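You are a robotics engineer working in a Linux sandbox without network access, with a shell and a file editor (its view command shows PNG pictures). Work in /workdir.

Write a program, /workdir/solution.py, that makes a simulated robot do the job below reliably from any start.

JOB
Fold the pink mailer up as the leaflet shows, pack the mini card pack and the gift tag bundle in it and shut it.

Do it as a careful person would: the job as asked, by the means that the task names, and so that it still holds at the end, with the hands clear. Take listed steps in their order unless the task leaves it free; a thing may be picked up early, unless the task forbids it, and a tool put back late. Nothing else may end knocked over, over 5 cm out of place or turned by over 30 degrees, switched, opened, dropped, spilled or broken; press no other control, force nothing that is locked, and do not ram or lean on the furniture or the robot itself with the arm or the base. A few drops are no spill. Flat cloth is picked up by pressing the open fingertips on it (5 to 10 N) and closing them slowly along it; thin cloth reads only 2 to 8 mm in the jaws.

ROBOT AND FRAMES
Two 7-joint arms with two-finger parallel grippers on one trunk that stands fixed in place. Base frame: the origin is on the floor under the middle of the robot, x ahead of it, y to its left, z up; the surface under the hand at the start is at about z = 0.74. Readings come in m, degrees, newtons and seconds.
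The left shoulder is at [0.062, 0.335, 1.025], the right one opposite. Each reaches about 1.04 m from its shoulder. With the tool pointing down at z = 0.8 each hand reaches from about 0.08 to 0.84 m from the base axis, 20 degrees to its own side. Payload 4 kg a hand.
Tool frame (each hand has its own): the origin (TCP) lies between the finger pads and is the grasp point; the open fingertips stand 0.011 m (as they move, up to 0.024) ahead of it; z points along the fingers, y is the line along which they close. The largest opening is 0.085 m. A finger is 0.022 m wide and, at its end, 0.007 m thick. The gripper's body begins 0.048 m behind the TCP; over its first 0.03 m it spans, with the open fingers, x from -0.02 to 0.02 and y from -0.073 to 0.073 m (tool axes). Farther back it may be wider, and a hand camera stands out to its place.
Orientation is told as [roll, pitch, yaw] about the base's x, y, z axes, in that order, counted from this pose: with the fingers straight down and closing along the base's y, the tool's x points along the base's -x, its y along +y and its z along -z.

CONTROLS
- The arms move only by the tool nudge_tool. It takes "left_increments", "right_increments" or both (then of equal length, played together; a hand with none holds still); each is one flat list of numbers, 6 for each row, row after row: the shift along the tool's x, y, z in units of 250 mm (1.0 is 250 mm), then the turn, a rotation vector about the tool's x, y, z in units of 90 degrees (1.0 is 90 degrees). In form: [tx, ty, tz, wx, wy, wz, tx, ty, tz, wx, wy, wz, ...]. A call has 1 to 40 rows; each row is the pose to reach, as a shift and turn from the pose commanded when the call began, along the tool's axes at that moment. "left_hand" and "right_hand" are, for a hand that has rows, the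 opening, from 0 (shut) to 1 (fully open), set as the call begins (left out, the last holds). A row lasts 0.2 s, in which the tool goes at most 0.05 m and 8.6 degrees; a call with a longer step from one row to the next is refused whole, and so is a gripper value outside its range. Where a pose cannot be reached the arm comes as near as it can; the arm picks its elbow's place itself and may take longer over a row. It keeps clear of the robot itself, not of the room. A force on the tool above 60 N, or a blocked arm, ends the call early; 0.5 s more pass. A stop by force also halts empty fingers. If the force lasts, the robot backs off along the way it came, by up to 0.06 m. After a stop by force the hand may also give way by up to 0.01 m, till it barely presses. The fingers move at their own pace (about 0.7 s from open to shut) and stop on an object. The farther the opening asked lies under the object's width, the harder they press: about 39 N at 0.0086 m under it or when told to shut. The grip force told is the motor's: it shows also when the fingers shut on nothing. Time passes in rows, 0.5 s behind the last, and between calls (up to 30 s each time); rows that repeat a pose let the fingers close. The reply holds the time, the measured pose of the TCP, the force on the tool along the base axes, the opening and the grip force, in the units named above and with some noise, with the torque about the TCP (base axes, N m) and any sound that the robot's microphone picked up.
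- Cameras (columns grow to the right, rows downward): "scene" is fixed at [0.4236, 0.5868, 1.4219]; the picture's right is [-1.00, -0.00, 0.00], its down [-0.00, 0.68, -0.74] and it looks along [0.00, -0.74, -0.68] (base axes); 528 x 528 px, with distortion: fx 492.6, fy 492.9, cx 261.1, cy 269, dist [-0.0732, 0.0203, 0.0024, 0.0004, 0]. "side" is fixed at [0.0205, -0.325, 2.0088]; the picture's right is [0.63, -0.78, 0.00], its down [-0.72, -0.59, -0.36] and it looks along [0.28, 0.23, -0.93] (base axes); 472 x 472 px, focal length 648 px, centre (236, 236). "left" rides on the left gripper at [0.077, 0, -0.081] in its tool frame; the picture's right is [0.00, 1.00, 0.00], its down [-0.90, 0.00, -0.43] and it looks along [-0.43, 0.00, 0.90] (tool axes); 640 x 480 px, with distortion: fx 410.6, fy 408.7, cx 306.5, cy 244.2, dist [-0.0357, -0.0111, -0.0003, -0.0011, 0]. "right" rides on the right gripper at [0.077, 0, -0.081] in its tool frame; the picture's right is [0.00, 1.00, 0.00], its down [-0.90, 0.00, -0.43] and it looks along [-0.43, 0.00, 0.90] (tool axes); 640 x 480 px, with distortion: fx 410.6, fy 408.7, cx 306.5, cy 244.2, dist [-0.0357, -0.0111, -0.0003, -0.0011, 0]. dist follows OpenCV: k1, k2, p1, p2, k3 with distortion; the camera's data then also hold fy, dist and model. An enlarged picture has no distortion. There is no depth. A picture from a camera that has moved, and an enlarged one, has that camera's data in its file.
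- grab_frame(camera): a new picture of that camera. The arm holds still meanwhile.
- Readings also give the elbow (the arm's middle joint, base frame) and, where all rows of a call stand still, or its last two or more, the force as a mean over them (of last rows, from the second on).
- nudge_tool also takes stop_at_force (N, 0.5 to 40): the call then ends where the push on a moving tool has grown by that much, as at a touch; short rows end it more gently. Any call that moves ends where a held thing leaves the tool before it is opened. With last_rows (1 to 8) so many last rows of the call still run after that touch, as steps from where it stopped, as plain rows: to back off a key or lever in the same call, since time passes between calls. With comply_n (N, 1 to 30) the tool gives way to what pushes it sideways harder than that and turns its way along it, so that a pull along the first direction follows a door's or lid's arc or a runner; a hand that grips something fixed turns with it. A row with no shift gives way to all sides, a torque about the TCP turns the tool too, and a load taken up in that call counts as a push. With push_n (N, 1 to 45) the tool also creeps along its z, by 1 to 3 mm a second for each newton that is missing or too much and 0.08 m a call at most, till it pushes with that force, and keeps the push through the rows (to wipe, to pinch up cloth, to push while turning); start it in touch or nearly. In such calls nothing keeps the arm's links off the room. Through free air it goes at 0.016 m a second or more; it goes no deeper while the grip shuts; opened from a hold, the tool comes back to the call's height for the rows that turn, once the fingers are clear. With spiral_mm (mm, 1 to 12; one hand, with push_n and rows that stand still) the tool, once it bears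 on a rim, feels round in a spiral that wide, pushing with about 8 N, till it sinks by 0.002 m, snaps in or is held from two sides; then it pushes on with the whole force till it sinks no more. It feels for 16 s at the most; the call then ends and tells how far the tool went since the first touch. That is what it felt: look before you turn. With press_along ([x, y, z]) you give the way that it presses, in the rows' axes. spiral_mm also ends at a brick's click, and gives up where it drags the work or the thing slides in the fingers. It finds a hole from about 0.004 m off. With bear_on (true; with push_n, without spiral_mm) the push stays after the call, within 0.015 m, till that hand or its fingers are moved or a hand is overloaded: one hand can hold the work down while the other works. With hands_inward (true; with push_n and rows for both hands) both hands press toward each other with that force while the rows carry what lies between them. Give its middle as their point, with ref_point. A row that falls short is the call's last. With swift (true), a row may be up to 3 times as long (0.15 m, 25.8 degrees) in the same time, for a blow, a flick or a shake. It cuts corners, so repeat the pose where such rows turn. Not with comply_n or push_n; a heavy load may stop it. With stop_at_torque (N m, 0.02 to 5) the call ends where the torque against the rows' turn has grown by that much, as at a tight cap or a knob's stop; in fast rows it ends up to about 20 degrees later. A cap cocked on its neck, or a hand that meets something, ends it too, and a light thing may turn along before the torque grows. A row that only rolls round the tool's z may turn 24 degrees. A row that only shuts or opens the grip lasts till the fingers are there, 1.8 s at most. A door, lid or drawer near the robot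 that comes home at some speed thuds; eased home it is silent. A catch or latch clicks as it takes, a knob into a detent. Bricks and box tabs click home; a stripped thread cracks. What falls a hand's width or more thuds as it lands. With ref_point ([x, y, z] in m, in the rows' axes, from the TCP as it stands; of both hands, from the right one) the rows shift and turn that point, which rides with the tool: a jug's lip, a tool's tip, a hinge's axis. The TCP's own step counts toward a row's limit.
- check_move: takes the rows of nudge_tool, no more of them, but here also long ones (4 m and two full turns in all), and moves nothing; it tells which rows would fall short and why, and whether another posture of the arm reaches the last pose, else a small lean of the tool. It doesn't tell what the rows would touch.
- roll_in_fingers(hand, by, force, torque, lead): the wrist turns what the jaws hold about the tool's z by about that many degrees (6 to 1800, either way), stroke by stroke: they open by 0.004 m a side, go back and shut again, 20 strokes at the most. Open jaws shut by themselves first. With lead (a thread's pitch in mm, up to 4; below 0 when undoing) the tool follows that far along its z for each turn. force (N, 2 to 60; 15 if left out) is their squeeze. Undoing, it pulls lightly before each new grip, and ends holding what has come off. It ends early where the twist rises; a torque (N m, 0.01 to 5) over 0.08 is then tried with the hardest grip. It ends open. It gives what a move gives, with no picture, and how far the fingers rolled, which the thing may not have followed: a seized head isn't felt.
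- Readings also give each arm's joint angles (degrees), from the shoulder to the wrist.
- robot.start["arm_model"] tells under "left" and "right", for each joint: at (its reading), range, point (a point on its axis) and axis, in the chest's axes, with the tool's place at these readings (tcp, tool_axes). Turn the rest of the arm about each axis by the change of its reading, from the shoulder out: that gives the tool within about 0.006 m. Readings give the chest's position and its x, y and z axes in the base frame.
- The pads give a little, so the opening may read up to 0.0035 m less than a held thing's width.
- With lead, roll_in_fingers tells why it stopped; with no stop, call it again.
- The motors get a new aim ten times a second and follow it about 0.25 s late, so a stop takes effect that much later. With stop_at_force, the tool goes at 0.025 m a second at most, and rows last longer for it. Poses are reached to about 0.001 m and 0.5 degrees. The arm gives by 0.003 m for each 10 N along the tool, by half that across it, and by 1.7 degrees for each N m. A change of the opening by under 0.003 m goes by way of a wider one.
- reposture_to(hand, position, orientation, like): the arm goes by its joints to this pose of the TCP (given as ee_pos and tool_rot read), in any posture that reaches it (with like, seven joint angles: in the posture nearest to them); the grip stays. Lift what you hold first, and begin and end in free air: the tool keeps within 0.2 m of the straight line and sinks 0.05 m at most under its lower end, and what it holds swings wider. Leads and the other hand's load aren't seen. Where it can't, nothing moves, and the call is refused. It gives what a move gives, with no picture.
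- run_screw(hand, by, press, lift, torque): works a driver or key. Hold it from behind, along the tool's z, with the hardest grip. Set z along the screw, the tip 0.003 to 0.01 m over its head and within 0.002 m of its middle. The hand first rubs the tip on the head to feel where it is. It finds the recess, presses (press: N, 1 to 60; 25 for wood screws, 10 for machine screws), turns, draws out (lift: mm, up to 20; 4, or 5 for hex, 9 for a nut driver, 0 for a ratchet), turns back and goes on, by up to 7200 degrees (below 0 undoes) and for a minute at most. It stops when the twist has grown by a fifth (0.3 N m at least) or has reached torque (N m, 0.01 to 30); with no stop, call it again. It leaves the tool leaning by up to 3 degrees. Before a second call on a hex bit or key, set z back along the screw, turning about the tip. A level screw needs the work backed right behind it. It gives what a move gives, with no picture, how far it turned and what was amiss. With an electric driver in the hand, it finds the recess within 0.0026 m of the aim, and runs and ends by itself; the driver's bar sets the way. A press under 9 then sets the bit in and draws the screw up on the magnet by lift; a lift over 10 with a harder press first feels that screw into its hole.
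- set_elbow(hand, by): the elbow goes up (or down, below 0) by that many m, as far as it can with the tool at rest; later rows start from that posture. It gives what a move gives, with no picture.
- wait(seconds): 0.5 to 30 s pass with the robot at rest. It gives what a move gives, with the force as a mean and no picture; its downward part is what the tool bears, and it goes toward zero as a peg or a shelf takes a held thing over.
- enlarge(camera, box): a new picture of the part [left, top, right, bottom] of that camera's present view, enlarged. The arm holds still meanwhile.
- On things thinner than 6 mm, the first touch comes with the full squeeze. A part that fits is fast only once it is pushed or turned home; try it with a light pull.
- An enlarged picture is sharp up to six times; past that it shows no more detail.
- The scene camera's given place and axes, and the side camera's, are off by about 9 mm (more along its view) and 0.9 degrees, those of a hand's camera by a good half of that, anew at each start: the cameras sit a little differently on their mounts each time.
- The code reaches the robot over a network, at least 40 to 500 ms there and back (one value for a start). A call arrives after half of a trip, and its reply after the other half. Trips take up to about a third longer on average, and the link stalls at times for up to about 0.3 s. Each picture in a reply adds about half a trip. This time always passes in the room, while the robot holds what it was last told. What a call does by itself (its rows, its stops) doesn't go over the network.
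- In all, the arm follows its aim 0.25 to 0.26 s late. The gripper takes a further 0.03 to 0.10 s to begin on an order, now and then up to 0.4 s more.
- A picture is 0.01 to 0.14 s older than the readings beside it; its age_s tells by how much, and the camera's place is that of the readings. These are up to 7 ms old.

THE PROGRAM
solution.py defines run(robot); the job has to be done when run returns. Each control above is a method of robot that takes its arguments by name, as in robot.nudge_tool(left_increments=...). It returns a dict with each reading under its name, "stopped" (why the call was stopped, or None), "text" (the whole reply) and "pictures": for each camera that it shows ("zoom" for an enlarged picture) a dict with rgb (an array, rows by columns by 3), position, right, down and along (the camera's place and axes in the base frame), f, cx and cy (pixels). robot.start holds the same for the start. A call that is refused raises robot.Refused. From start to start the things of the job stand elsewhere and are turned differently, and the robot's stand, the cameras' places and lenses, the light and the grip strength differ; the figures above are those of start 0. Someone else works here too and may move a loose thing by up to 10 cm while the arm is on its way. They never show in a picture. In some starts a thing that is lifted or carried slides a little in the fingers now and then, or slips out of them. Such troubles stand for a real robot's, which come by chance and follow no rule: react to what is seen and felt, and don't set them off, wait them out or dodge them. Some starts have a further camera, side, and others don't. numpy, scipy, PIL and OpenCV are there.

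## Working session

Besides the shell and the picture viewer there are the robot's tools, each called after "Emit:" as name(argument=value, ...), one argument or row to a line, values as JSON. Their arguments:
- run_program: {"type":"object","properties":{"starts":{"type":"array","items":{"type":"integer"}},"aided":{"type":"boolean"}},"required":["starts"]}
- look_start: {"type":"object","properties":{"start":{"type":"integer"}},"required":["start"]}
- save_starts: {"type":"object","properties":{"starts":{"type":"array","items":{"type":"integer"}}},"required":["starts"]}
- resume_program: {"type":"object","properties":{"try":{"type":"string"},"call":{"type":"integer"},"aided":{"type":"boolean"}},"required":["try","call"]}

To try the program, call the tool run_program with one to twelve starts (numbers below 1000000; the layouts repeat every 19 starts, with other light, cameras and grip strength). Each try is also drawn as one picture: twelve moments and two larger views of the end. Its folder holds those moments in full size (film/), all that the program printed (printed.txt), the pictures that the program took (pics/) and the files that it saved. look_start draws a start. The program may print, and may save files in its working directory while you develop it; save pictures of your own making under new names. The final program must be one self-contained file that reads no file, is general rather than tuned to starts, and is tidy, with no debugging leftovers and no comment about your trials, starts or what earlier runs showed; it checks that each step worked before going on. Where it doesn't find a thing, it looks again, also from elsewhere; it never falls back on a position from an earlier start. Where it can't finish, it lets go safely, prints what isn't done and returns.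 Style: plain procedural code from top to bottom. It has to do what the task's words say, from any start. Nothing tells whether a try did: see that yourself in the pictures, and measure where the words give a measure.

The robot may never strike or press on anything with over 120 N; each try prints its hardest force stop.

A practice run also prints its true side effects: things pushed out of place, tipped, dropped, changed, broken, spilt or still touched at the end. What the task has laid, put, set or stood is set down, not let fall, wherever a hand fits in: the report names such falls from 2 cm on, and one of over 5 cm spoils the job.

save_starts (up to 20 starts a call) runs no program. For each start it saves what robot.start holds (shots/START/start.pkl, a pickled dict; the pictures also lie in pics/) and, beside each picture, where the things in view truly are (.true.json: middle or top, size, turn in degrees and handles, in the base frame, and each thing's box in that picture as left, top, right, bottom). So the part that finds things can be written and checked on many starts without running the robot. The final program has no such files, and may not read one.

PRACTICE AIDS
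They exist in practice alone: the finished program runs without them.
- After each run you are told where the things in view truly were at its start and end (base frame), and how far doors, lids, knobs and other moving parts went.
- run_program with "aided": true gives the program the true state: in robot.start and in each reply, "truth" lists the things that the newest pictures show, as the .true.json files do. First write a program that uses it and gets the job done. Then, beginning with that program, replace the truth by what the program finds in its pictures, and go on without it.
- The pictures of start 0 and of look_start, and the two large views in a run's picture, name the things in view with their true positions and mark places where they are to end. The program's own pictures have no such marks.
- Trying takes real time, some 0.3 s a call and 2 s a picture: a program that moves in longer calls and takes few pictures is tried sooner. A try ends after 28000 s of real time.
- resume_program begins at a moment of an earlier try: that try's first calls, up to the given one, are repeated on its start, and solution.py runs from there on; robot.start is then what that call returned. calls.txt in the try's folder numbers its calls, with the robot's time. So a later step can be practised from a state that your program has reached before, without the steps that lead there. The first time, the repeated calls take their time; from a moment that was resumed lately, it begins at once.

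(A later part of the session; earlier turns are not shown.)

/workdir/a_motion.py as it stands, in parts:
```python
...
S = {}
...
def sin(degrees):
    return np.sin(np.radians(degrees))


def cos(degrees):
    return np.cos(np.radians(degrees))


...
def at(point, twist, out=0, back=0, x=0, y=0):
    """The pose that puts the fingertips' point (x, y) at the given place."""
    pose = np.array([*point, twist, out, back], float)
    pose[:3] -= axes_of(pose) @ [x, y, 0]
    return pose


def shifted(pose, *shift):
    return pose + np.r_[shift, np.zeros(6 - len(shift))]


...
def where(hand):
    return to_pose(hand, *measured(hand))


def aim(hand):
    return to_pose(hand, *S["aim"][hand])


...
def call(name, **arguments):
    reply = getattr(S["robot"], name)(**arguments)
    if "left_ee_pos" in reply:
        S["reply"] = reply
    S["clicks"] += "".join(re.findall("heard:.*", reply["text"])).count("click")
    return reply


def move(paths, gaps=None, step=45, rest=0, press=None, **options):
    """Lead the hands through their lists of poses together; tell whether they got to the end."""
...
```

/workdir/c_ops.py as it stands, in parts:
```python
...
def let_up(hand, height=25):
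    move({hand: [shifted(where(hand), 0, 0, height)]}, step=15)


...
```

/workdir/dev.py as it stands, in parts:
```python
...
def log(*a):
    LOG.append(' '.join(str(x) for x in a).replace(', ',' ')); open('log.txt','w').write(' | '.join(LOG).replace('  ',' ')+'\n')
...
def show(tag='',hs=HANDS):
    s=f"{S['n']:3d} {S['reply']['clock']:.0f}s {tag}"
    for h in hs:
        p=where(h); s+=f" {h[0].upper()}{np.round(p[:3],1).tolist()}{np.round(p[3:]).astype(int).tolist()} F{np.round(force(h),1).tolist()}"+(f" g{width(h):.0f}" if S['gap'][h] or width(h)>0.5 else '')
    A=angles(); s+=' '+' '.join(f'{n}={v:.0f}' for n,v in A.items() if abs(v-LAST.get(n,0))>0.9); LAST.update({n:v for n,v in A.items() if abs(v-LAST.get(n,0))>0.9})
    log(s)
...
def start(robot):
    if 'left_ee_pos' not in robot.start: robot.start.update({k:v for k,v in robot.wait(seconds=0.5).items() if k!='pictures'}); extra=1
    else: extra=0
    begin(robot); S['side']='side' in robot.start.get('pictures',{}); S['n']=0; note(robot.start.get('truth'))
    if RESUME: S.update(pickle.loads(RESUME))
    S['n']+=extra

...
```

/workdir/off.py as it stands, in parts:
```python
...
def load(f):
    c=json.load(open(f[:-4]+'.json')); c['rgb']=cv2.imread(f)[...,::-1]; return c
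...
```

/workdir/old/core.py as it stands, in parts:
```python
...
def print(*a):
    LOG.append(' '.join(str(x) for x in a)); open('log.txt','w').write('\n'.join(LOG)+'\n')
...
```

View /workdir/v/a.png

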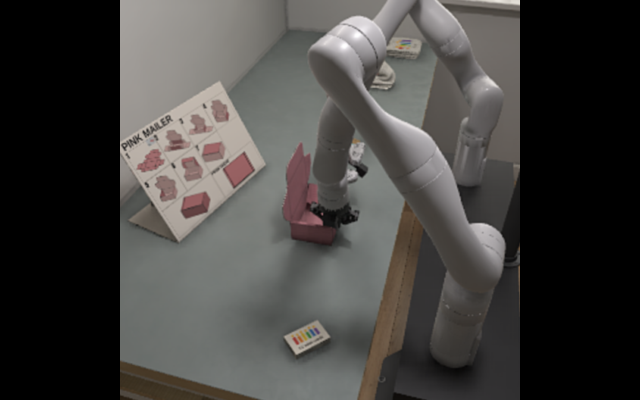

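```bash
cd /workdir; python3 - <<'EOF'
import pickle
seen=set()
for t in pickle.load(open('runs/065_start3/trace.pkl','rb')):
    if 280<=t['n']<=291 and t['n'] not in seen:
        seen.add(t['n']); print(t['n'],{k:round(v) for k,v in t['A'].items() if k[0] in 'RFB' and k!='Rw'},[(k,[round(1000*c,1) for c in t['T'][k]['centre']]) for k in ('right wall top','right inner wall','right outer wall') if k in t['T']], t['T'].get('pink mailer',{}).get('tilt'))
EOF
```

```text
280 {'F': 87, 'B': 86, 'Rfe': 90, 'Rbe': 91, 'Ro': 90, 'Rt': 34, 'Ri': 71} [('right wall top', [450.0, -90.0, 804.0]), ('right inner wall', [449.0, -60.0, 799.0]), ('right outer wall', [450.0, -92.0, 772.0])] 0
281 {'F': 87, 'B': 86, 'Rfe': 90, 'Rbe': 91, 'Ro': 90, 'Rt': 34, 'Ri': 71} [('right wall top', [451.0, -88.0, 803.0]), ('right inner wall', [450.0, -58.0, 799.0]), ('right outer wall', [451.0, -90.0, 771.0])] 0
282 {'F': 87, 'B': 86, 'Rfe': 91, 'Rbe': 91, 'Ro': 90, 'Rt': 34, 'Ri': 71} [('right wall top', [451.0, -87.0, 803.0]), ('right inner wall', [450.0, -57.0, 799.0]), ('right outer wall', [451.0, -89.0, 771.0])] 0
283 {'F': 87, 'B': 86, 'Rfe': 91, 'Rbe': 91, 'Ro': 90, 'Rt': 44, 'Ri': 71} [('right wall top', [451.0, -87.0, 803.0]), ('right inner wall', [450.0, -58.0, 793.0]), ('right outer wall', [451.0, -90.0, 771.0])] 0
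284 {'F': 87, 'B': 86, 'Rfe': 91, 'Rbe': 91, 'Ro': 90, 'Rt': 46, 'Ri': 71} [('right wall top', [450.0, -87.0, 803.0]), ('right inner wall', [450.0, -59.0, 792.0]), ('right outer wall', [450.0, -90.0, 771.0])] 0
285 {'F': 87, 'B': 86, 'Rfe': 91, 'Rbe': 91, 'Ro': 90, 'Rt': 44, 'Ri': 71} [('right wall top', [450.0, -87.0, 803.0]), ('right inner wall', [449.0, -59.0, 793.0]), ('right outer wall', [450.0, -90.0, 771.0])] 0
286 {'F': 87, 'B': 86, 'Rfe': 91, 'Rbe': 91, 'Ro': 90, 'Rt': 51, 'Ri': 71} [('right wall top', [450.0, -87.0, 803.0]), ('right inner wall', [449.0, -60.0, 789.0]), ('right outer wall', [450.0, -90.0, 771.0])] 0
288 {'F': 87, 'B': 86, 'Rfe': 90, 'Rbe': 91, 'Ro': 90, 'Rt': 52, 'Ri': 73} [('right wall top', [450.0, -88.0, 803.0]), ('right inner wall', [449.0, -62.0, 789.0]), ('right outer wall', [450.0, -91.0, 771.0])] 0
289 {'F': 87, 'B': 86, 'Rfe': 90, 'Rbe': 91, 'Ro': 90, 'Rt': 52, 'Ri': 73} [('right wall top', [449.0, -88.0, 803.0]), ('right inner wall', [449.0, -61.0, 788.0]), ('right outer wall', [450.0, -91.0, 771.0])] 0
290 {'F': 87, 'B': 86, 'Rfe': 90, 'Rbe': 91, 'Ro': 89, 'Rt': 52, 'Ri': 73} [('right wall top', [449.0, -89.0, 803.0]), ('right inner wall', [449.0, -62.0, 789.0]), ('right outer wall', [449.0, -91.0, 771.0])] 0
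291 {'F': 87, 'Rfe': 90, 'Rbe': 91, 'Ro': 57, 'Rt': 35, 'Ri': 75} [('right wall top', [450.0, -123.0, 796.0]), ('right inner wall', [449.0, -94.0, 806.0]), ('right outer wall', [450.0, -107.0, 768.0])] 0
```

```bash
cd /workdir; cp old/c_ops_spiral.py c_ops.py; cat > e.py <<'EOF'
def on_side(angle, radius, out, y):
    return at((88.3 + radius * cos(angle) + 1.4 * sin(angle), 0, 1.4 + radius * sin(angle) - 1.4 * cos(angle)), 0, out, -8, y=y)
def run(robot):
    start(robot); hand='right'; S['packing']=False
    top=np.array([84, 0, 70, 0, 0, -8.0])
    move({hand: [(150, 0, 120, 0, 25, 0), (190,0,70,0,45,-8), on_side(25,75,55,7)]},gaps={hand:0})
    move({hand:[on_side(a,52,55,7) for a in (35,55,75,88)]+[(89,0,63,0,55,-8)]},step=10)
    S['verbose']=True; show('up')
    move({hand: [aim(hand)]}, rest=4, push_n=8)
    for u,w,o in ((87,63.5,40),(86,63.5,25),(85,63,10),(84,62,0)):
        here=where(hand)
        move({hand:[np.r_[aim(hand)[:3]+(np.array([u,0,w])-here[:3])*[1,0,0],0,o,-8]]},push_n=14)
    move({hand: [aim(hand)]}, rest=9, press=-W, push_n=26)
    let_up(hand,25)
    move({hand: [(150, 0, 110, 0, 25, 0), (190,0,70,0,45,-8), on_side(25,75,55,-11)]},gaps={hand:22})
    move({hand:[on_side(*r,-11) for r in ((30,56,55),(45,53,55),(60,51,55),(75,51,55),(90,50,55))]},step=10)
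    move({hand:[on_side(*r,-11) for r in ((90,48,35),(90,44,15),(88,32,5))]+[(85,0,20,0,0,-8)]},step=10)
    S['clicks']=0
    move({}, gaps={hand: 0}, rest=1)
    move({}, gaps={hand: 26})
    move({hand: [shifted(top, 0, 0, 3)]}, step=25)
    move({hand: [top]}, gaps={hand: 0})
    move({hand: [aim(hand)]}, rest=12, press=-W, push_n=24, comply_n=2)
    let_up(hand, 20)
    log(S['clicks'])
EOF
./mk 064_start3 274
```

```text
/workdir/runs/064_start3
```

Emit:
resume_program(
  try="064_start3",
  call=274,
  aided=true,
)

```text
start 3: the program ran to its end; ended at 552 s after 20 calls; force stops 0; side effects: card mailer front is still touched; picture: runs/066_start3/film.png
truly, at the start (base frame, m): pink mailer middle [0.478, -0.097, 0.741], turned -58.0 degrees; mini card pack middle [0.358, 0.314, 0.749], turned -133.0 degrees; pink mailer inside top [0.482, -0.095, 0.743], turned -58.0 degrees; gift tag bundle middle [0.46, -0.333, 0.749], turned -111.0 degrees; pink mailer left lid wing middle [0.565, 0.076, 0.741], turned to 0.0 degrees (shut 90.0, open 0.0); pink mailer left back ear middle [0.489, 0.039, 0.741], turned to 0.0 degrees (shut 90.0, open 0.0); pink mailer lid middle [0.618, -0.008, 0.741], turned to -0.0 degrees (shut 90.0, open 0.0); pink mailer back wall middle [0.549, -0.052, 0.741], turned to -0.0 degrees (shut 90.0, open 0.0); pink mailer left outer wall middle [0.415, 0.003, 0.741], turned to -0.0 degrees (shut 90.0, open 0.0); pink mailer left wall top middle [0.397, 0.031, 0.741], turned to 0.0 degrees (shut 90.0, open 0.0); pink mailer left inner wall middle [0.38, 0.058, 0.741], turned to 0.0 degrees (shut 90.0, open 0.0); pink mailer tuck flap middle [0.684, 0.034, 0.741], turned to -0.0 degrees (shut 90.0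, open 0.0); pink mailer right front ear middle [0.467, -0.232, 0.741], turned to -0.0 degrees (shut 90.0, open 0.0); pink mailer right outer wall middle [0.542, -0.196, 0.741], turned to -0.0 degrees (shut 90.0, open 0.0); pink mailer right wall top middle [0.559, -0.224, 0.741], turned to 0.0 degrees (shut 90.0, open 0.0); pink mailer right inner wall middle [0.577, -0.251, 0.741], turned to 0.0 degrees (shut 90.0, open 0.0)
truly, at the end (base frame, m): pink mailer middle [0.448, -0.003, 0.743], turned -89.0 degrees; mini card pack middle [0.365, 0.393, 0.749], turned -133.0 degrees; pink mailer inside top [0.452, -0.003, 0.744], turned -89.0 degrees; gift tag bundle middle [0.452, -0.399, 0.749], turned -110.0 degrees; pink mailer left front ear middle [0.415, 0.081, 0.772], turned to 89.4 degrees (shut 90.0, open 0.0); pink mailer right inner wall middle [0.45, -0.112, 0.803], turned to 71.0 degrees (shut 90.0, open 0.0); pink mailer front wall middle [0.393, -0.004, 0.772], turned to 87.3 degrees (shut 90.0, open 0.0); pink mailer left wall top middle [0.446, 0.082, 0.802], turned to 90.4 degrees (shut 90.0, open 0.0); pink mailer left inner wall middle [0.446, 0.078, 0.773], turned to 88.9 degrees (shut 90.0, open 0.0); pink mailer right lid wing middle [0.511, -0.101, 0.854], turned to 2.5 degrees (shut 90.0, open 0.0); pink mailer left outer wall middle [0.446, 0.086, 0.773], turned to 89.5 degrees (shut 90.0, open 0.0); pink mailer right front ear middle [0.418, -0.089, 0.772], turned to 89.5 degrees (shut 90.0, open 0.0); pink mailer right wall top middle [0.451, -0.136, 0.785], turned to 36.9 degrees (shut 90.0, open 0.0); pink mailer right back ear middle [0.482, -0.087, 0.772], turned to 91.0 degrees (shut 90.0, open 0.0); pink mailer right outer wall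 middle [0.45, -0.114, 0.762], turned to 41.3 degrees (shut 90.0, open 0.0); pink mailer left back ear middle [0.479, 0.083, 0.773], turned to 89.4 degrees (shut 90.0, open 0.0)
truly, parts that move: pink mailer left lid wing turns from 90 (shut) to 0 (open) degrees: 0 at the start, 0 to 0 on the way, 0 at the end; pink mailer left back ear turns from 90 (shut) to 0 (open) degrees: 0 at the start, 0 to 89.4 on the way, 89.4 at the end; pink mailer lid turns from 90 (shut) to 0 (open) degrees: -0 at the start, -0 to 0.4 on the way, 0.3 at the end; pink mailer back wall turns from 90 (shut) to 0 (open) degrees: -0 at the start, -0 to 86.1 on the way, 85.8 at the end; pink mailer left outer wall turns from 90 (shut) to 0 (open) degrees: -0 at the start, -0 to 89.5 on the way, 89.5 at the end; pink mailer left wall top turns from 90 (shut) to 0 (open) degrees: 0 at the start, 0 to 90.5 on the way, 90.4 at the end; pink mailer left inner wall turns from 90 (shut) to 0 (open) degrees: 0 at the start, 0 to 88.9 on the way, 88.9 at the end; pink mailer tuck flap turns from 90 (shut) to 0 (open) degrees: -0 at the start, -0 to -0 on the way, -0 at the end
```

```bash
cd /workdir; ./lg 1 | tr '|' '\n' | cut -c1-160 | head -32
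```

```text
12:51:07
runs/066_start3
275 508s R[159.8 0.7 26.3][0 55 -8] F[-0.2 0.4 0.2] F=87 B=86 Lfe=89 Lbe=89 Lo=90 Lt=90 Li=89 Rfe=90 Rbe=91 Ro=51 Rt=34 Ri=71 Rw=3 
 276 511s R[90.7 0.6 62.1][0 55 -8] F[3.7 0.4 -1.9] Rfe=90 Ro=90 
 276 511s up L[45.2 -53.8 37.0][90 25 -3] F[4.6 0.5 2.3] g3 R[90.7 0.6 62.1][0 55 -8] F[3.7 0.4 -1.9] 
 277 513s R[88.3 1.4 60.6][0 55 -8] F[7.3 1.6 -0.3] Rfe=92 
 278 514s R[86.8 2.1 58.2][0 40 -8] F[11.6 1.4 0.9] Rfe=98 Rbe=96 
 279 515s R[85.2 3.3 56.4][0 25 -8] F[11.8 0.3 2.9] Rfe=115 Rbe=107 Rt=36 
 280 516s R[85.5 3.3 57.6][0 10 -8] F[14.7 -0.2 10.3] Rfe=122 Rbe=113 Ro=91 Rt=52 Ri=62 
 281 518s R[86.3 3.3 58.6][0 0 -8] F[16.8 -0.6 15.5] Rfe=124 Rbe=115 Rt=60 Ri=50 
 282 520s R[85.6 3.6 58.1][0 0 -8] F[19.6 -3.2 27.0] Rfe=125 Rbe=116 Rt=68 Ri=38 
 283 522s R[86.1 0.7 85.1][0 1 -8] F[-0.4 -0.2 -0.2] Rfe=92 Rbe=93 Ro=60 Rt=37 Ri=61 
 284 524s R[150.0 -1.4 40.1][0 55 -8] F[0.1 0.2 0.7] g22 Rfe=90 Rbe=91 Ro=53 Ri=62 
 285 527s R[84.1 -0.7 61.1][0 55 -8] F[3.3 0.6 -0.2] g24 Rfe=92 Ro=90 
 286 530s R[83.4 1.4 23.4][0 0 -8] F[0.6 3.0 5.4] g43 Rfe=90 Rt=60 Ri=69 
 287 536s R[83.8 1.0 23.1][0 0 -8] F[0.3 1.9 4.8] g46 
 288 542s R[83.8 1.2 22.7][0 0 -8] F[0.4 0.8 5.2] g48 Rt=57 Ri=72 
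 289 544s R[83.0 -0.1 72.7][0 0 -8] F[0.3 0.4 1.1] g27 Ro=57 Rt=38 Ri=75 
 290 546s R[84.1 -0.3 69.8][0 0 -8] F[0.3 0.9 0.8] Ro=39 Rt=40 Ri=78 
 291 549s R[83.3 0.1 62.0][0 0 -7] F[-0.3 0.2 23.0] Rfe=92 Rbe=94 Ro=37 Ri=85 
  ! 292 ['stopped in row 3 (right hand): the held thing left the tool; the commanded pose is now the measured one'] 
  ! 293 ['stopped in row 1 (right hand): the held thing left the tool; the commanded pose is now the measured one'] 
 294 552s R[82.7 -0.0 82.6][0 0 -7] F[-0.2 -0.5 -0.1] Rfe=90 Rbe=91 Ro=41 Rt=37 Ri=71 
 294 552s R[82.7 -0.0 82.6][0 0 -7] F[-0.2 -0.5 -0.1] 
 294 552s R[82.7 -0.0 82.6][0 0 -7] F[-0.2 -0.5 -0.1] 
 0
```

```bash
cd /workdir; cat > e.py <<'EOF'
def on_side(angle, radius, out, y):
    return at((88.3 + radius * cos(angle) + 1.4 * sin(angle), 0, 1.4 + radius * sin(angle) - 1.4 * cos(angle)), 0, out, -8, y=y)
def run(robot):
    start(robot); hand='right'; S['packing']=False
    top=np.array([84, 0, 70, 0, 0, -8.0])
    P=lambda r:np.array([88.3+r*cos(54),0,1.4+r*sin(54),90,36,-8])
    move({hand: [(150, 0, 130, 45, 25, 0), P(100)]},gaps={hand:0})
    S['verbose']=True
    for r in (70,64,58,52): move({hand:[P(r)]},step=8)
    move({hand:[P(52)]},rest=9)
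    move({hand:[P(100),(165,0,125,0,35,-8)]})
    move({hand:[on_side(32,75,35,-30)]},gaps={hand:60})
    for r in ((40,50,38),(60,45,40),(75,45,42),(90,45,42)): move({hand:[on_side(*r,-30)]},step=10)
    move({hand:[on_side(90,45,42,-22)]},gaps={hand:44})
    for u,w,out in ((58,60,18),(55, 42, 10), (58, 29, 5), (63, 20, 0)): move({hand:[at((u, 0, w), 0, out, -8, y=22)]},step=10)
    S['clicks']=0
    move({}, gaps={hand: 0}, rest=1)
    move({}, gaps={hand: 26})
    move({hand: [shifted(top, 0, 0, 3)]}, step=25)
    move({hand: [top]}, gaps={hand: 0})
    move({hand: [aim(hand)]}, rest=12, press=-W, push_n=24, comply_n=2)
    let_up(hand, 20)
    log(S['clicks'])
EOF
./mk 064_start3 274
```

```text
/workdir/runs/064_start3
```

Emit:
resume_program(
  try="064_start3",
  call=274,
  aided=true,
)

```text
start 3: the program ran to its end; ended at 542 s after 23 calls; force stops 0; side effects: card mailer front is still touched; picture: runs/067_start3/film.png
truly, at the start (base frame, m): pink mailer middle [0.478, -0.097, 0.741], turned -58.0 degrees; mini card pack middle [0.358, 0.314, 0.749], turned -133.0 degrees; pink mailer inside top [0.482, -0.095, 0.743], turned -58.0 degrees; gift tag bundle middle [0.46, -0.333, 0.749], turned -111.0 degrees; pink mailer left lid wing middle [0.565, 0.076, 0.741], turned to 0.0 degrees (shut 90.0, open 0.0); pink mailer left back ear middle [0.489, 0.039, 0.741], turned to 0.0 degrees (shut 90.0, open 0.0); pink mailer lid middle [0.618, -0.008, 0.741], turned to -0.0 degrees (shut 90.0, open 0.0); pink mailer back wall middle [0.549, -0.052, 0.741], turned to -0.0 degrees (shut 90.0, open 0.0); pink mailer left outer wall middle [0.415, 0.003, 0.741], turned to -0.0 degrees (shut 90.0, open 0.0); pink mailer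 left wall top middle [0.397, 0.031, 0.741], turned to 0.0 degrees (shut 90.0, open 0.0); pink mailer left inner wall middle [0.38, 0.058, 0.741], turned to 0.0 degrees (shut 90.0, open 0.0); pink mailer tuck flap middle [0.684, 0.034, 0.741], turned to -0.0 degrees (shut 90.0, open 0.0); pink mailer right front ear middle [0.467, -0.232, 0.741], turned to -0.0 degrees (shut 90.0, open 0.0); pink mailer right outer wall middle [0.542, -0.196, 0.741], turned to -0.0 degrees (shut 90.0, open 0.0); pink mailer right wall top middle [0.559, -0.224, 0.741], turned to 0.0 degrees (shut 90.0, open 0.0); pink mailer right inner wall middle [0.577, -0.251, 0.741], turned to 0.0 degrees (shut 90.0, open 0.0)
truly, at the end (base frame, m): pink mailer middle [0.448, -0.004, 0.742], turned -89.0 degrees; mini card pack middle [0.365, 0.393, 0.749], turned -133.0 degrees; pink mailer inside top [0.452, -0.004, 0.743], turned -89.0 degrees; gift tag bundle middle [0.452, -0.399, 0.749], turned -110.0 degrees; pink mailer right inner wall middle [0.45, -0.1, 0.802], turned to 69.6 degrees (shut 90.0, open 0.0); pink mailer left front ear middle [0.414, 0.08, 0.771], turned to 89.4 degrees (shut 90.0, open 0.0); pink mailer front wall middle [0.392, -0.005, 0.771], turned to 87.0 degrees (shut 90.0, open 0.0); pink mailer left wall top middle [0.446, 0.081, 0.801], turned to 90.5 degrees (shut 90.0, open 0.0); pink mailer right lid wing middle [0.509, -0.102, 0.854], turned to 2.6 degrees (shut 90.0, open 0.0); pink mailer right wall top middle [0.45, -0.129, 0.792], turned to 44.4 degrees (shut 90.0, open 0.0); pink mailer left inner wall middle [0.446, 0.077, 0.772], turned to 88.8 degrees (shut 90.0, open 0.0); pink mailer left outer wall middle [0.446, 0.084, 0.771], turned to 89.5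 degrees (shut 90.0, open 0.0); pink mailer right front ear middle [0.418, -0.09, 0.771], turned to 89.5 degrees (shut 90.0, open 0.0); pink mailer right back ear middle [0.481, -0.088, 0.771], turned to 91.1 degrees (shut 90.0, open 0.0); pink mailer right outer wall middle [0.45, -0.111, 0.765], turned to 52.0 degrees (shut 90.0, open 0.0); pink mailer left back ear middle [0.478, 0.081, 0.771], turned to 89.4 degrees (shut 90.0, open 0.0)
truly, parts that move: pink mailer left lid wing turns from 90 (shut) to 0 (open) degrees: 0 at the start, 0 to 1.2 on the way, 1.2 at the end; pink mailer left back ear turns from 90 (shut) to 0 (open) degrees: 0 at the start, 0 to 89.4 on the way, 89.4 at the end; pink mailer lid turns from 90 (shut) to 0 (open) degrees: -0 at the start, -0 to 0.4 on the way, 0.4 at the end; pink mailer back wall turns from 90 (shut) to 0 (open) degrees: -0 at the start, -0 to 86.8 on the way, 86.8 at the end; pink mailer left outer wall turns from 90 (shut) to 0 (open) degrees: -0 at the start, -0 to 89.5 on the way, 89.5 at the end; pink mailer left wall top turns from 90 (shut) to 0 (open) degrees: 0 at the start, 0 to 90.5 on the way, 90.5 at the end; pink mailer left inner wall turns from 90 (shut) to 0 (open) degrees: 0 at the start, 0 to 88.8 on the way, 88.8 at the end; pink mailer tuck flap turns from 90 (shut) to 0 (open) degrees: -0 at the start, -0 to -0 on the way, -0 at the end
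```

```bash
cd /workdir; ./lg 1 | tr '|' '\n' | cut -c1-160 | head -32
```

```text
12:54:08
runs/067_start3
275 509s R[146.9 0.5 82.1][90 36 -8] F[0.7 0.6 0.4] F=87 B=86 Lfe=89 Lbe=89 Lo=90 Lt=90 Li=89 Rfe=90 Rbe=91 Ro=51 Rt=34 Ri=71 Rw=3 
 276 510s R[128.5 0.5 58.0][90 36 -8] F[-1.0 0.1 0.4] 
 277 511s R[126.6 1.4 54.9][90 36 -8] F[1.8 0.1 2.2] Rt=37 
 278 512s R[126.1 2.4 52.2][90 36 -9] F[7.3 -0.5 10.9] Rbe=90 Ro=47 Rt=55 Ri=66 
 279 513s R[124.2 3.2 49.0][90 36 -9] F[11.1 -0.5 13.2] Rbe=88 Ro=44 Rt=80 Ri=40 
 280 516s R[123.4 3.4 48.4][90 36 -9] F[10.4 -0.1 12.1] Rt=88 Ri=30 
 281 519s R[164.6 0.5 125.5][0 35 -8] F[-0.4 0.3 -0.1] Lw=1 Ro=48 Rt=47 Ri=54 
 282 520s R[127.7 -1.2 57.1][0 35 -8] F[0.4 -0.5 0.9] g60 Rbe=89 
 283 522s R[103.1 -1.1 51.0][0 38 -8] F[0.6 0.6 0.5] g60 Ro=53 Ri=65 
 284 523s R[88.1 -1.2 59.1][0 40 -8] F[0.0 0.2 -1.1] g61 Ro=61 
 285 524s R[78.4 -1.0 64.8][0 42 -8] F[1.3 -0.1 -0.4] g61 Ro=75 
 286 525s R[67.1 -1.0 66.5][0 42 -8] F[2.4 -0.0 -0.4] g61 Rbe=90 Ro=90 
 287 527s R[72.9 -1.0 61.3][0 42 -8] F[1.4 0.8 -0.8] g44 
 288 528s R[77.9 0.8 53.9][0 18 -8] F[0.4 -0.5 -0.8] g44 Ro=79 
 289 530s R[75.3 1.0 40.4][0 10 -8] F[-0.6 0.1 2.5] g45 Rbe=94 Ro=83 Rt=41 Ri=86 
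 290 531s R[79.2 -0.1 27.8][0 5 -8] F[-1.3 0.9 0.2] g44 Rbe=89 Ro=86 Rt=46 Ri=97 
 291 532s R[84.2 0.1 20.5][0 0 -8] F[-0.8 -0.1 -0.3] g44 Ro=88 Rt=57 
 292 533s R[85.6 0.2 20.0][0 0 -8] F[2.9 0.9 0.2] g9 Ro=90 Rt=66 Ri=114 
 293 534s R[84.2 0.8 20.3][0 0 -8] F[-0.0 -0.6 0.2] g26 Ro=89 Rt=65 Ri=100 
 294 536s R[83.3 1.5 73.9][0 0 -8] F[-0.1 0.3 0.4] g26 Ro=52 Rt=47 Ri=70 
 295 537s R[83.3 1.3 70.9][0 0 -8] F[0.6 -0.5 1.2] 
 296 541s R[82.5 1.2 62.3][0 0 -7] F[0.5 -0.6 24.1] Rfe=92 Rbe=92 Rt=44 Ri=76 
 297 542s R[85.2 -1.2 81.4][0 0 -7] F[-0.4 -0.9 0.3] Rfe=90 Rbe=91 Ri=70 
 0
```

```bash
cd /workdir; cat > e.py <<'EOF'
def on_side(angle, radius, out, y):
    return at((88.3 + radius * cos(angle) + 1.4 * sin(angle), 0, 1.4 + radius * sin(angle) - 1.4 * cos(angle)), 0, out, -8, y=y)
def run(robot):
    start(robot); hand='right'; S['packing']=False
    top=np.array([84, 0, 70, 0, 0, -8.0])
    P=lambda r:np.array([88.3+r*cos(54),0,1.4+r*sin(54),90,36,-8])
    move({hand: [(150, 0, 130, 45, 25, 0), P(100),P(72)]},gaps={hand:0})
    S['verbose']=True
    move({hand:[P(49)]},step=6)
    call('wait',seconds=8); show('w',[hand])
    move({hand:[P(100),(165,0,125,0,35,-8)]})
    move({hand:[on_side(32,75,40,-30)]},gaps={hand:60})
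    move({hand:[on_side(*r,-30) for r in ((40,50,45),(60,45,50),(75,45,55),(90,45,55))]},step=15)
    move({hand:[on_side(90,43,55,-20)]},gaps={hand:40})
    for r in ((90,34,52),(90,27,40),(90,21,25),(89,18,10)): move({hand:[on_side(*r,-20)]},step=10)
    move({hand:[(85,0,20,0,0,-8)]},step=10)
    S['clicks']=0
    move({}, gaps={hand: 0}, rest=1)
    move({}, gaps={hand: 26})
    move({hand: [shifted(top, 0, 0, 3)]}, step=25)
    move({hand: [top]}, gaps={hand: 0})
    move({hand: [aim(hand)]}, rest=12, press=-W, push_n=24, comply_n=2)
    let_up(hand, 20)
    log(S['clicks'])
EOF
./mk 064_start3 274
```

```text
/workdir/runs/064_start3
```

Emit:
resume_program(
  try="064_start3",
  call=274,
  aided=true,
)

```text
start 3: the program ran to its end; ended at 543 s after 18 calls; force stops 0; side effects: card mailer front is still touched; picture: runs/068_start3/film.png
truly, at the start (base frame, m): pink mailer middle [0.478, -0.097, 0.741], turned -58.0 degrees; mini card pack middle [0.358, 0.314, 0.749], turned -133.0 degrees; pink mailer inside top [0.482, -0.095, 0.743], turned -58.0 degrees; gift tag bundle middle [0.46, -0.333, 0.749], turned -111.0 degrees; pink mailer left lid wing middle [0.565, 0.076, 0.741], turned to 0.0 degrees (shut 90.0, open 0.0); pink mailer left back ear middle [0.489, 0.039, 0.741], turned to 0.0 degrees (shut 90.0, open 0.0); pink mailer lid middle [0.618, -0.008, 0.741], turned to -0.0 degrees (shut 90.0, open 0.0); pink mailer back wall middle [0.549, -0.052, 0.741], turned to -0.0 degrees (shut 90.0, open 0.0); pink mailer left outer wall middle [0.415, 0.003, 0.741], turned to -0.0 degrees (shut 90.0, open 0.0); pink mailer left wall top middle [0.397, 0.031, 0.741], turned to 0.0 degrees (shut 90.0, open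 0.0); pink mailer left inner wall middle [0.38, 0.058, 0.741], turned to 0.0 degrees (shut 90.0, open 0.0); pink mailer tuck flap middle [0.684, 0.034, 0.741], turned to -0.0 degrees (shut 90.0, open 0.0); pink mailer right front ear middle [0.467, -0.232, 0.741], turned to -0.0 degrees (shut 90.0, open 0.0); pink mailer right outer wall middle [0.542, -0.196, 0.741], turned to -0.0 degrees (shut 90.0, open 0.0); pink mailer right wall top middle [0.559, -0.224, 0.741], turned to 0.0 degrees (shut 90.0, open 0.0); pink mailer right inner wall middle [0.577, -0.251, 0.741], turned to 0.0 degrees (shut 90.0, open 0.0)
truly, at the end (base frame, m): pink mailer middle [0.448, -0.004, 0.742], turned -89.0 degrees; mini card pack middle [0.365, 0.393, 0.749], turned -133.0 degrees; pink mailer inside top [0.452, -0.004, 0.743], turned -89.0 degrees; gift tag bundle middle [0.452, -0.399, 0.749], turned -110.0 degrees; pink mailer right wall top middle [0.449, -0.089, 0.801], turned to 93.7 degrees (shut 90.0, open 0.0); pink mailer left front ear middle [0.414, 0.08, 0.771], turned to 89.4 degrees (shut 90.0, open 0.0); pink mailer front wall middle [0.392, -0.005, 0.771], turned to 86.9 degrees (shut 90.0, open 0.0); pink mailer left wall top middle [0.446, 0.081, 0.801], turned to 90.4 degrees (shut 90.0, open 0.0); pink mailer right inner wall middle [0.449, -0.085, 0.771], turned to 85.6 degrees (shut 90.0, open 0.0); pink mailer left inner wall middle [0.446, 0.077, 0.772], turned to 88.9 degrees (shut 90.0, open 0.0); pink mailer right outer wall middle [0.449, -0.093, 0.771], turned to 89.5 degrees (shut 90.0, open 0.0); pink mailer left outer wall middle [0.446, 0.084, 0.771], turned to 89.5 degrees (shut 90.0, open 0.0); pink mailer right lid wing middle [0.51,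 -0.101, 0.854], turned to 2.6 degrees (shut 90.0, open 0.0); pink mailer right front ear middle [0.417, -0.09, 0.771], turned to 89.4 degrees (shut 90.0, open 0.0); pink mailer right back ear middle [0.482, -0.089, 0.771], turned to 89.4 degrees (shut 90.0, open 0.0); pink mailer left back ear middle [0.478, 0.082, 0.771], turned to 89.4 degrees (shut 90.0, open 0.0)
truly, parts that move: pink mailer left lid wing turns from 90 (shut) to 0 (open) degrees: 0 at the start, 0 to 1.2 on the way, 1.2 at the end; pink mailer left back ear turns from 90 (shut) to 0 (open) degrees: 0 at the start, 0 to 89.4 on the way, 89.4 at the end; pink mailer lid turns from 90 (shut) to 0 (open) degrees: -0 at the start, -0 to 0.4 on the way, 0.4 at the end; pink mailer back wall turns from 90 (shut) to 0 (open) degrees: -0 at the start, -0 to 86.1 on the way, 86.1 at the end; pink mailer left outer wall turns from 90 (shut) to 0 (open) degrees: -0 at the start, -0 to 89.5 on the way, 89.5 at the end; pink mailer left wall top turns from 90 (shut) to 0 (open) degrees: 0 at the start, 0 to 90.5 on the way, 90.4 at the end; pink mailer left inner wall turns from 90 (shut) to 0 (open) degrees: 0 at the start, 0 to 88.9 on the way, 88.9 at the end; pink mailer tuck flap turns from 90 (shut) to 0 (open) degrees: -0 at the start, -0 to -0 on the way, -0 at the end
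```

```bash
cd /workdir; ./lg 1 | tr '|' '\n' | cut -c1-160 | head -32
```

```text
12:56:31
runs/068_start3
275 509s R[129.2 0.1 60.1][90 36 -8] F[0.1 0.4 0.4] F=87 B=86 Lfe=89 Lbe=89 Lo=90 Lt=90 Li=89 Rfe=90 Rbe=91 Ro=51 Rt=34 Ri=71 Rw=3 
 276 511s R[123.1 3.5 46.3][90 35 -9] F[12.5 0.2 13.4] Rbe=86 Ro=42 Rt=99 Ri=19 
 277 519s w R[122.6 3.7 45.9][90 35 -9] F[10.8 -0.4 12.5] Rt=101 Ri=16 
 278 523s R[164.7 0.7 125.4][0 35 -8] F[0.5 -0.2 -0.4] Lw=1 Ro=47 Rt=59 Ri=38 
 279 524s R[128.7 -1.4 60.6][0 40 -8] F[0.3 -0.9 0.5] g60 
 280 526s R[72.9 -1.9 71.7][0 55 -8] F[1.6 0.7 -1.1] g61 Rbe=90 Ro=90 Ri=44 
 281 527s R[77.9 -1.3 61.7][0 55 -8] F[2.0 0.3 0.3] g41 
 282 528s R[77.0 -1.5 52.6][0 52 -8] F[2.9 0.3 1.4] g40 
 283 529s R[74.4 -0.7 41.5][0 40 -8] F[2.1 -0.7 -0.6] g41 Rt=62 Ri=52 
 284 530s R[71.5 -0.7 30.4][0 25 -8] F[2.9 -1.2 -0.2] g41 Rt=69 Ri=62 
 285 532s R[69.8 -0.2 23.0][0 10 -8] F[3.0 -0.1 0.6] g41 Rt=72 Ri=68 
 286 533s R[83.2 0.3 20.4][0 0 -8] F[-0.9 -0.2 1.1] g40 Ro=88 Ri=84 
 287 534s R[85.7 -0.1 19.9][0 0 -8] F[2.4 0.8 1.1] g10 Ro=90 Rt=70 Ri=110 
 288 535s R[84.0 -0.3 20.0][0 0 -8] F[0.0 0.3 -0.1] g26 Rt=77 Ri=102 
 289 536s R[82.7 0.3 73.4][0 0 -8] F[-0.2 1.0 0.5] g26 
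 290 538s R[82.6 -0.5 70.2][0 0 -8] F[-0.4 0.7 1.0] Rt=78 Ri=101 
  ! 291 ['heard: click click'] 
 291 541s R[76.3 0.0 56.1][0 0 -8] F[-0.8 0.2 23.0] Rt=95 Ri=85 
 292 542s R[80.4 -3.1 74.7][0 0 -7] F[-0.9 -0.1 0.4] Rt=94 
 2
```

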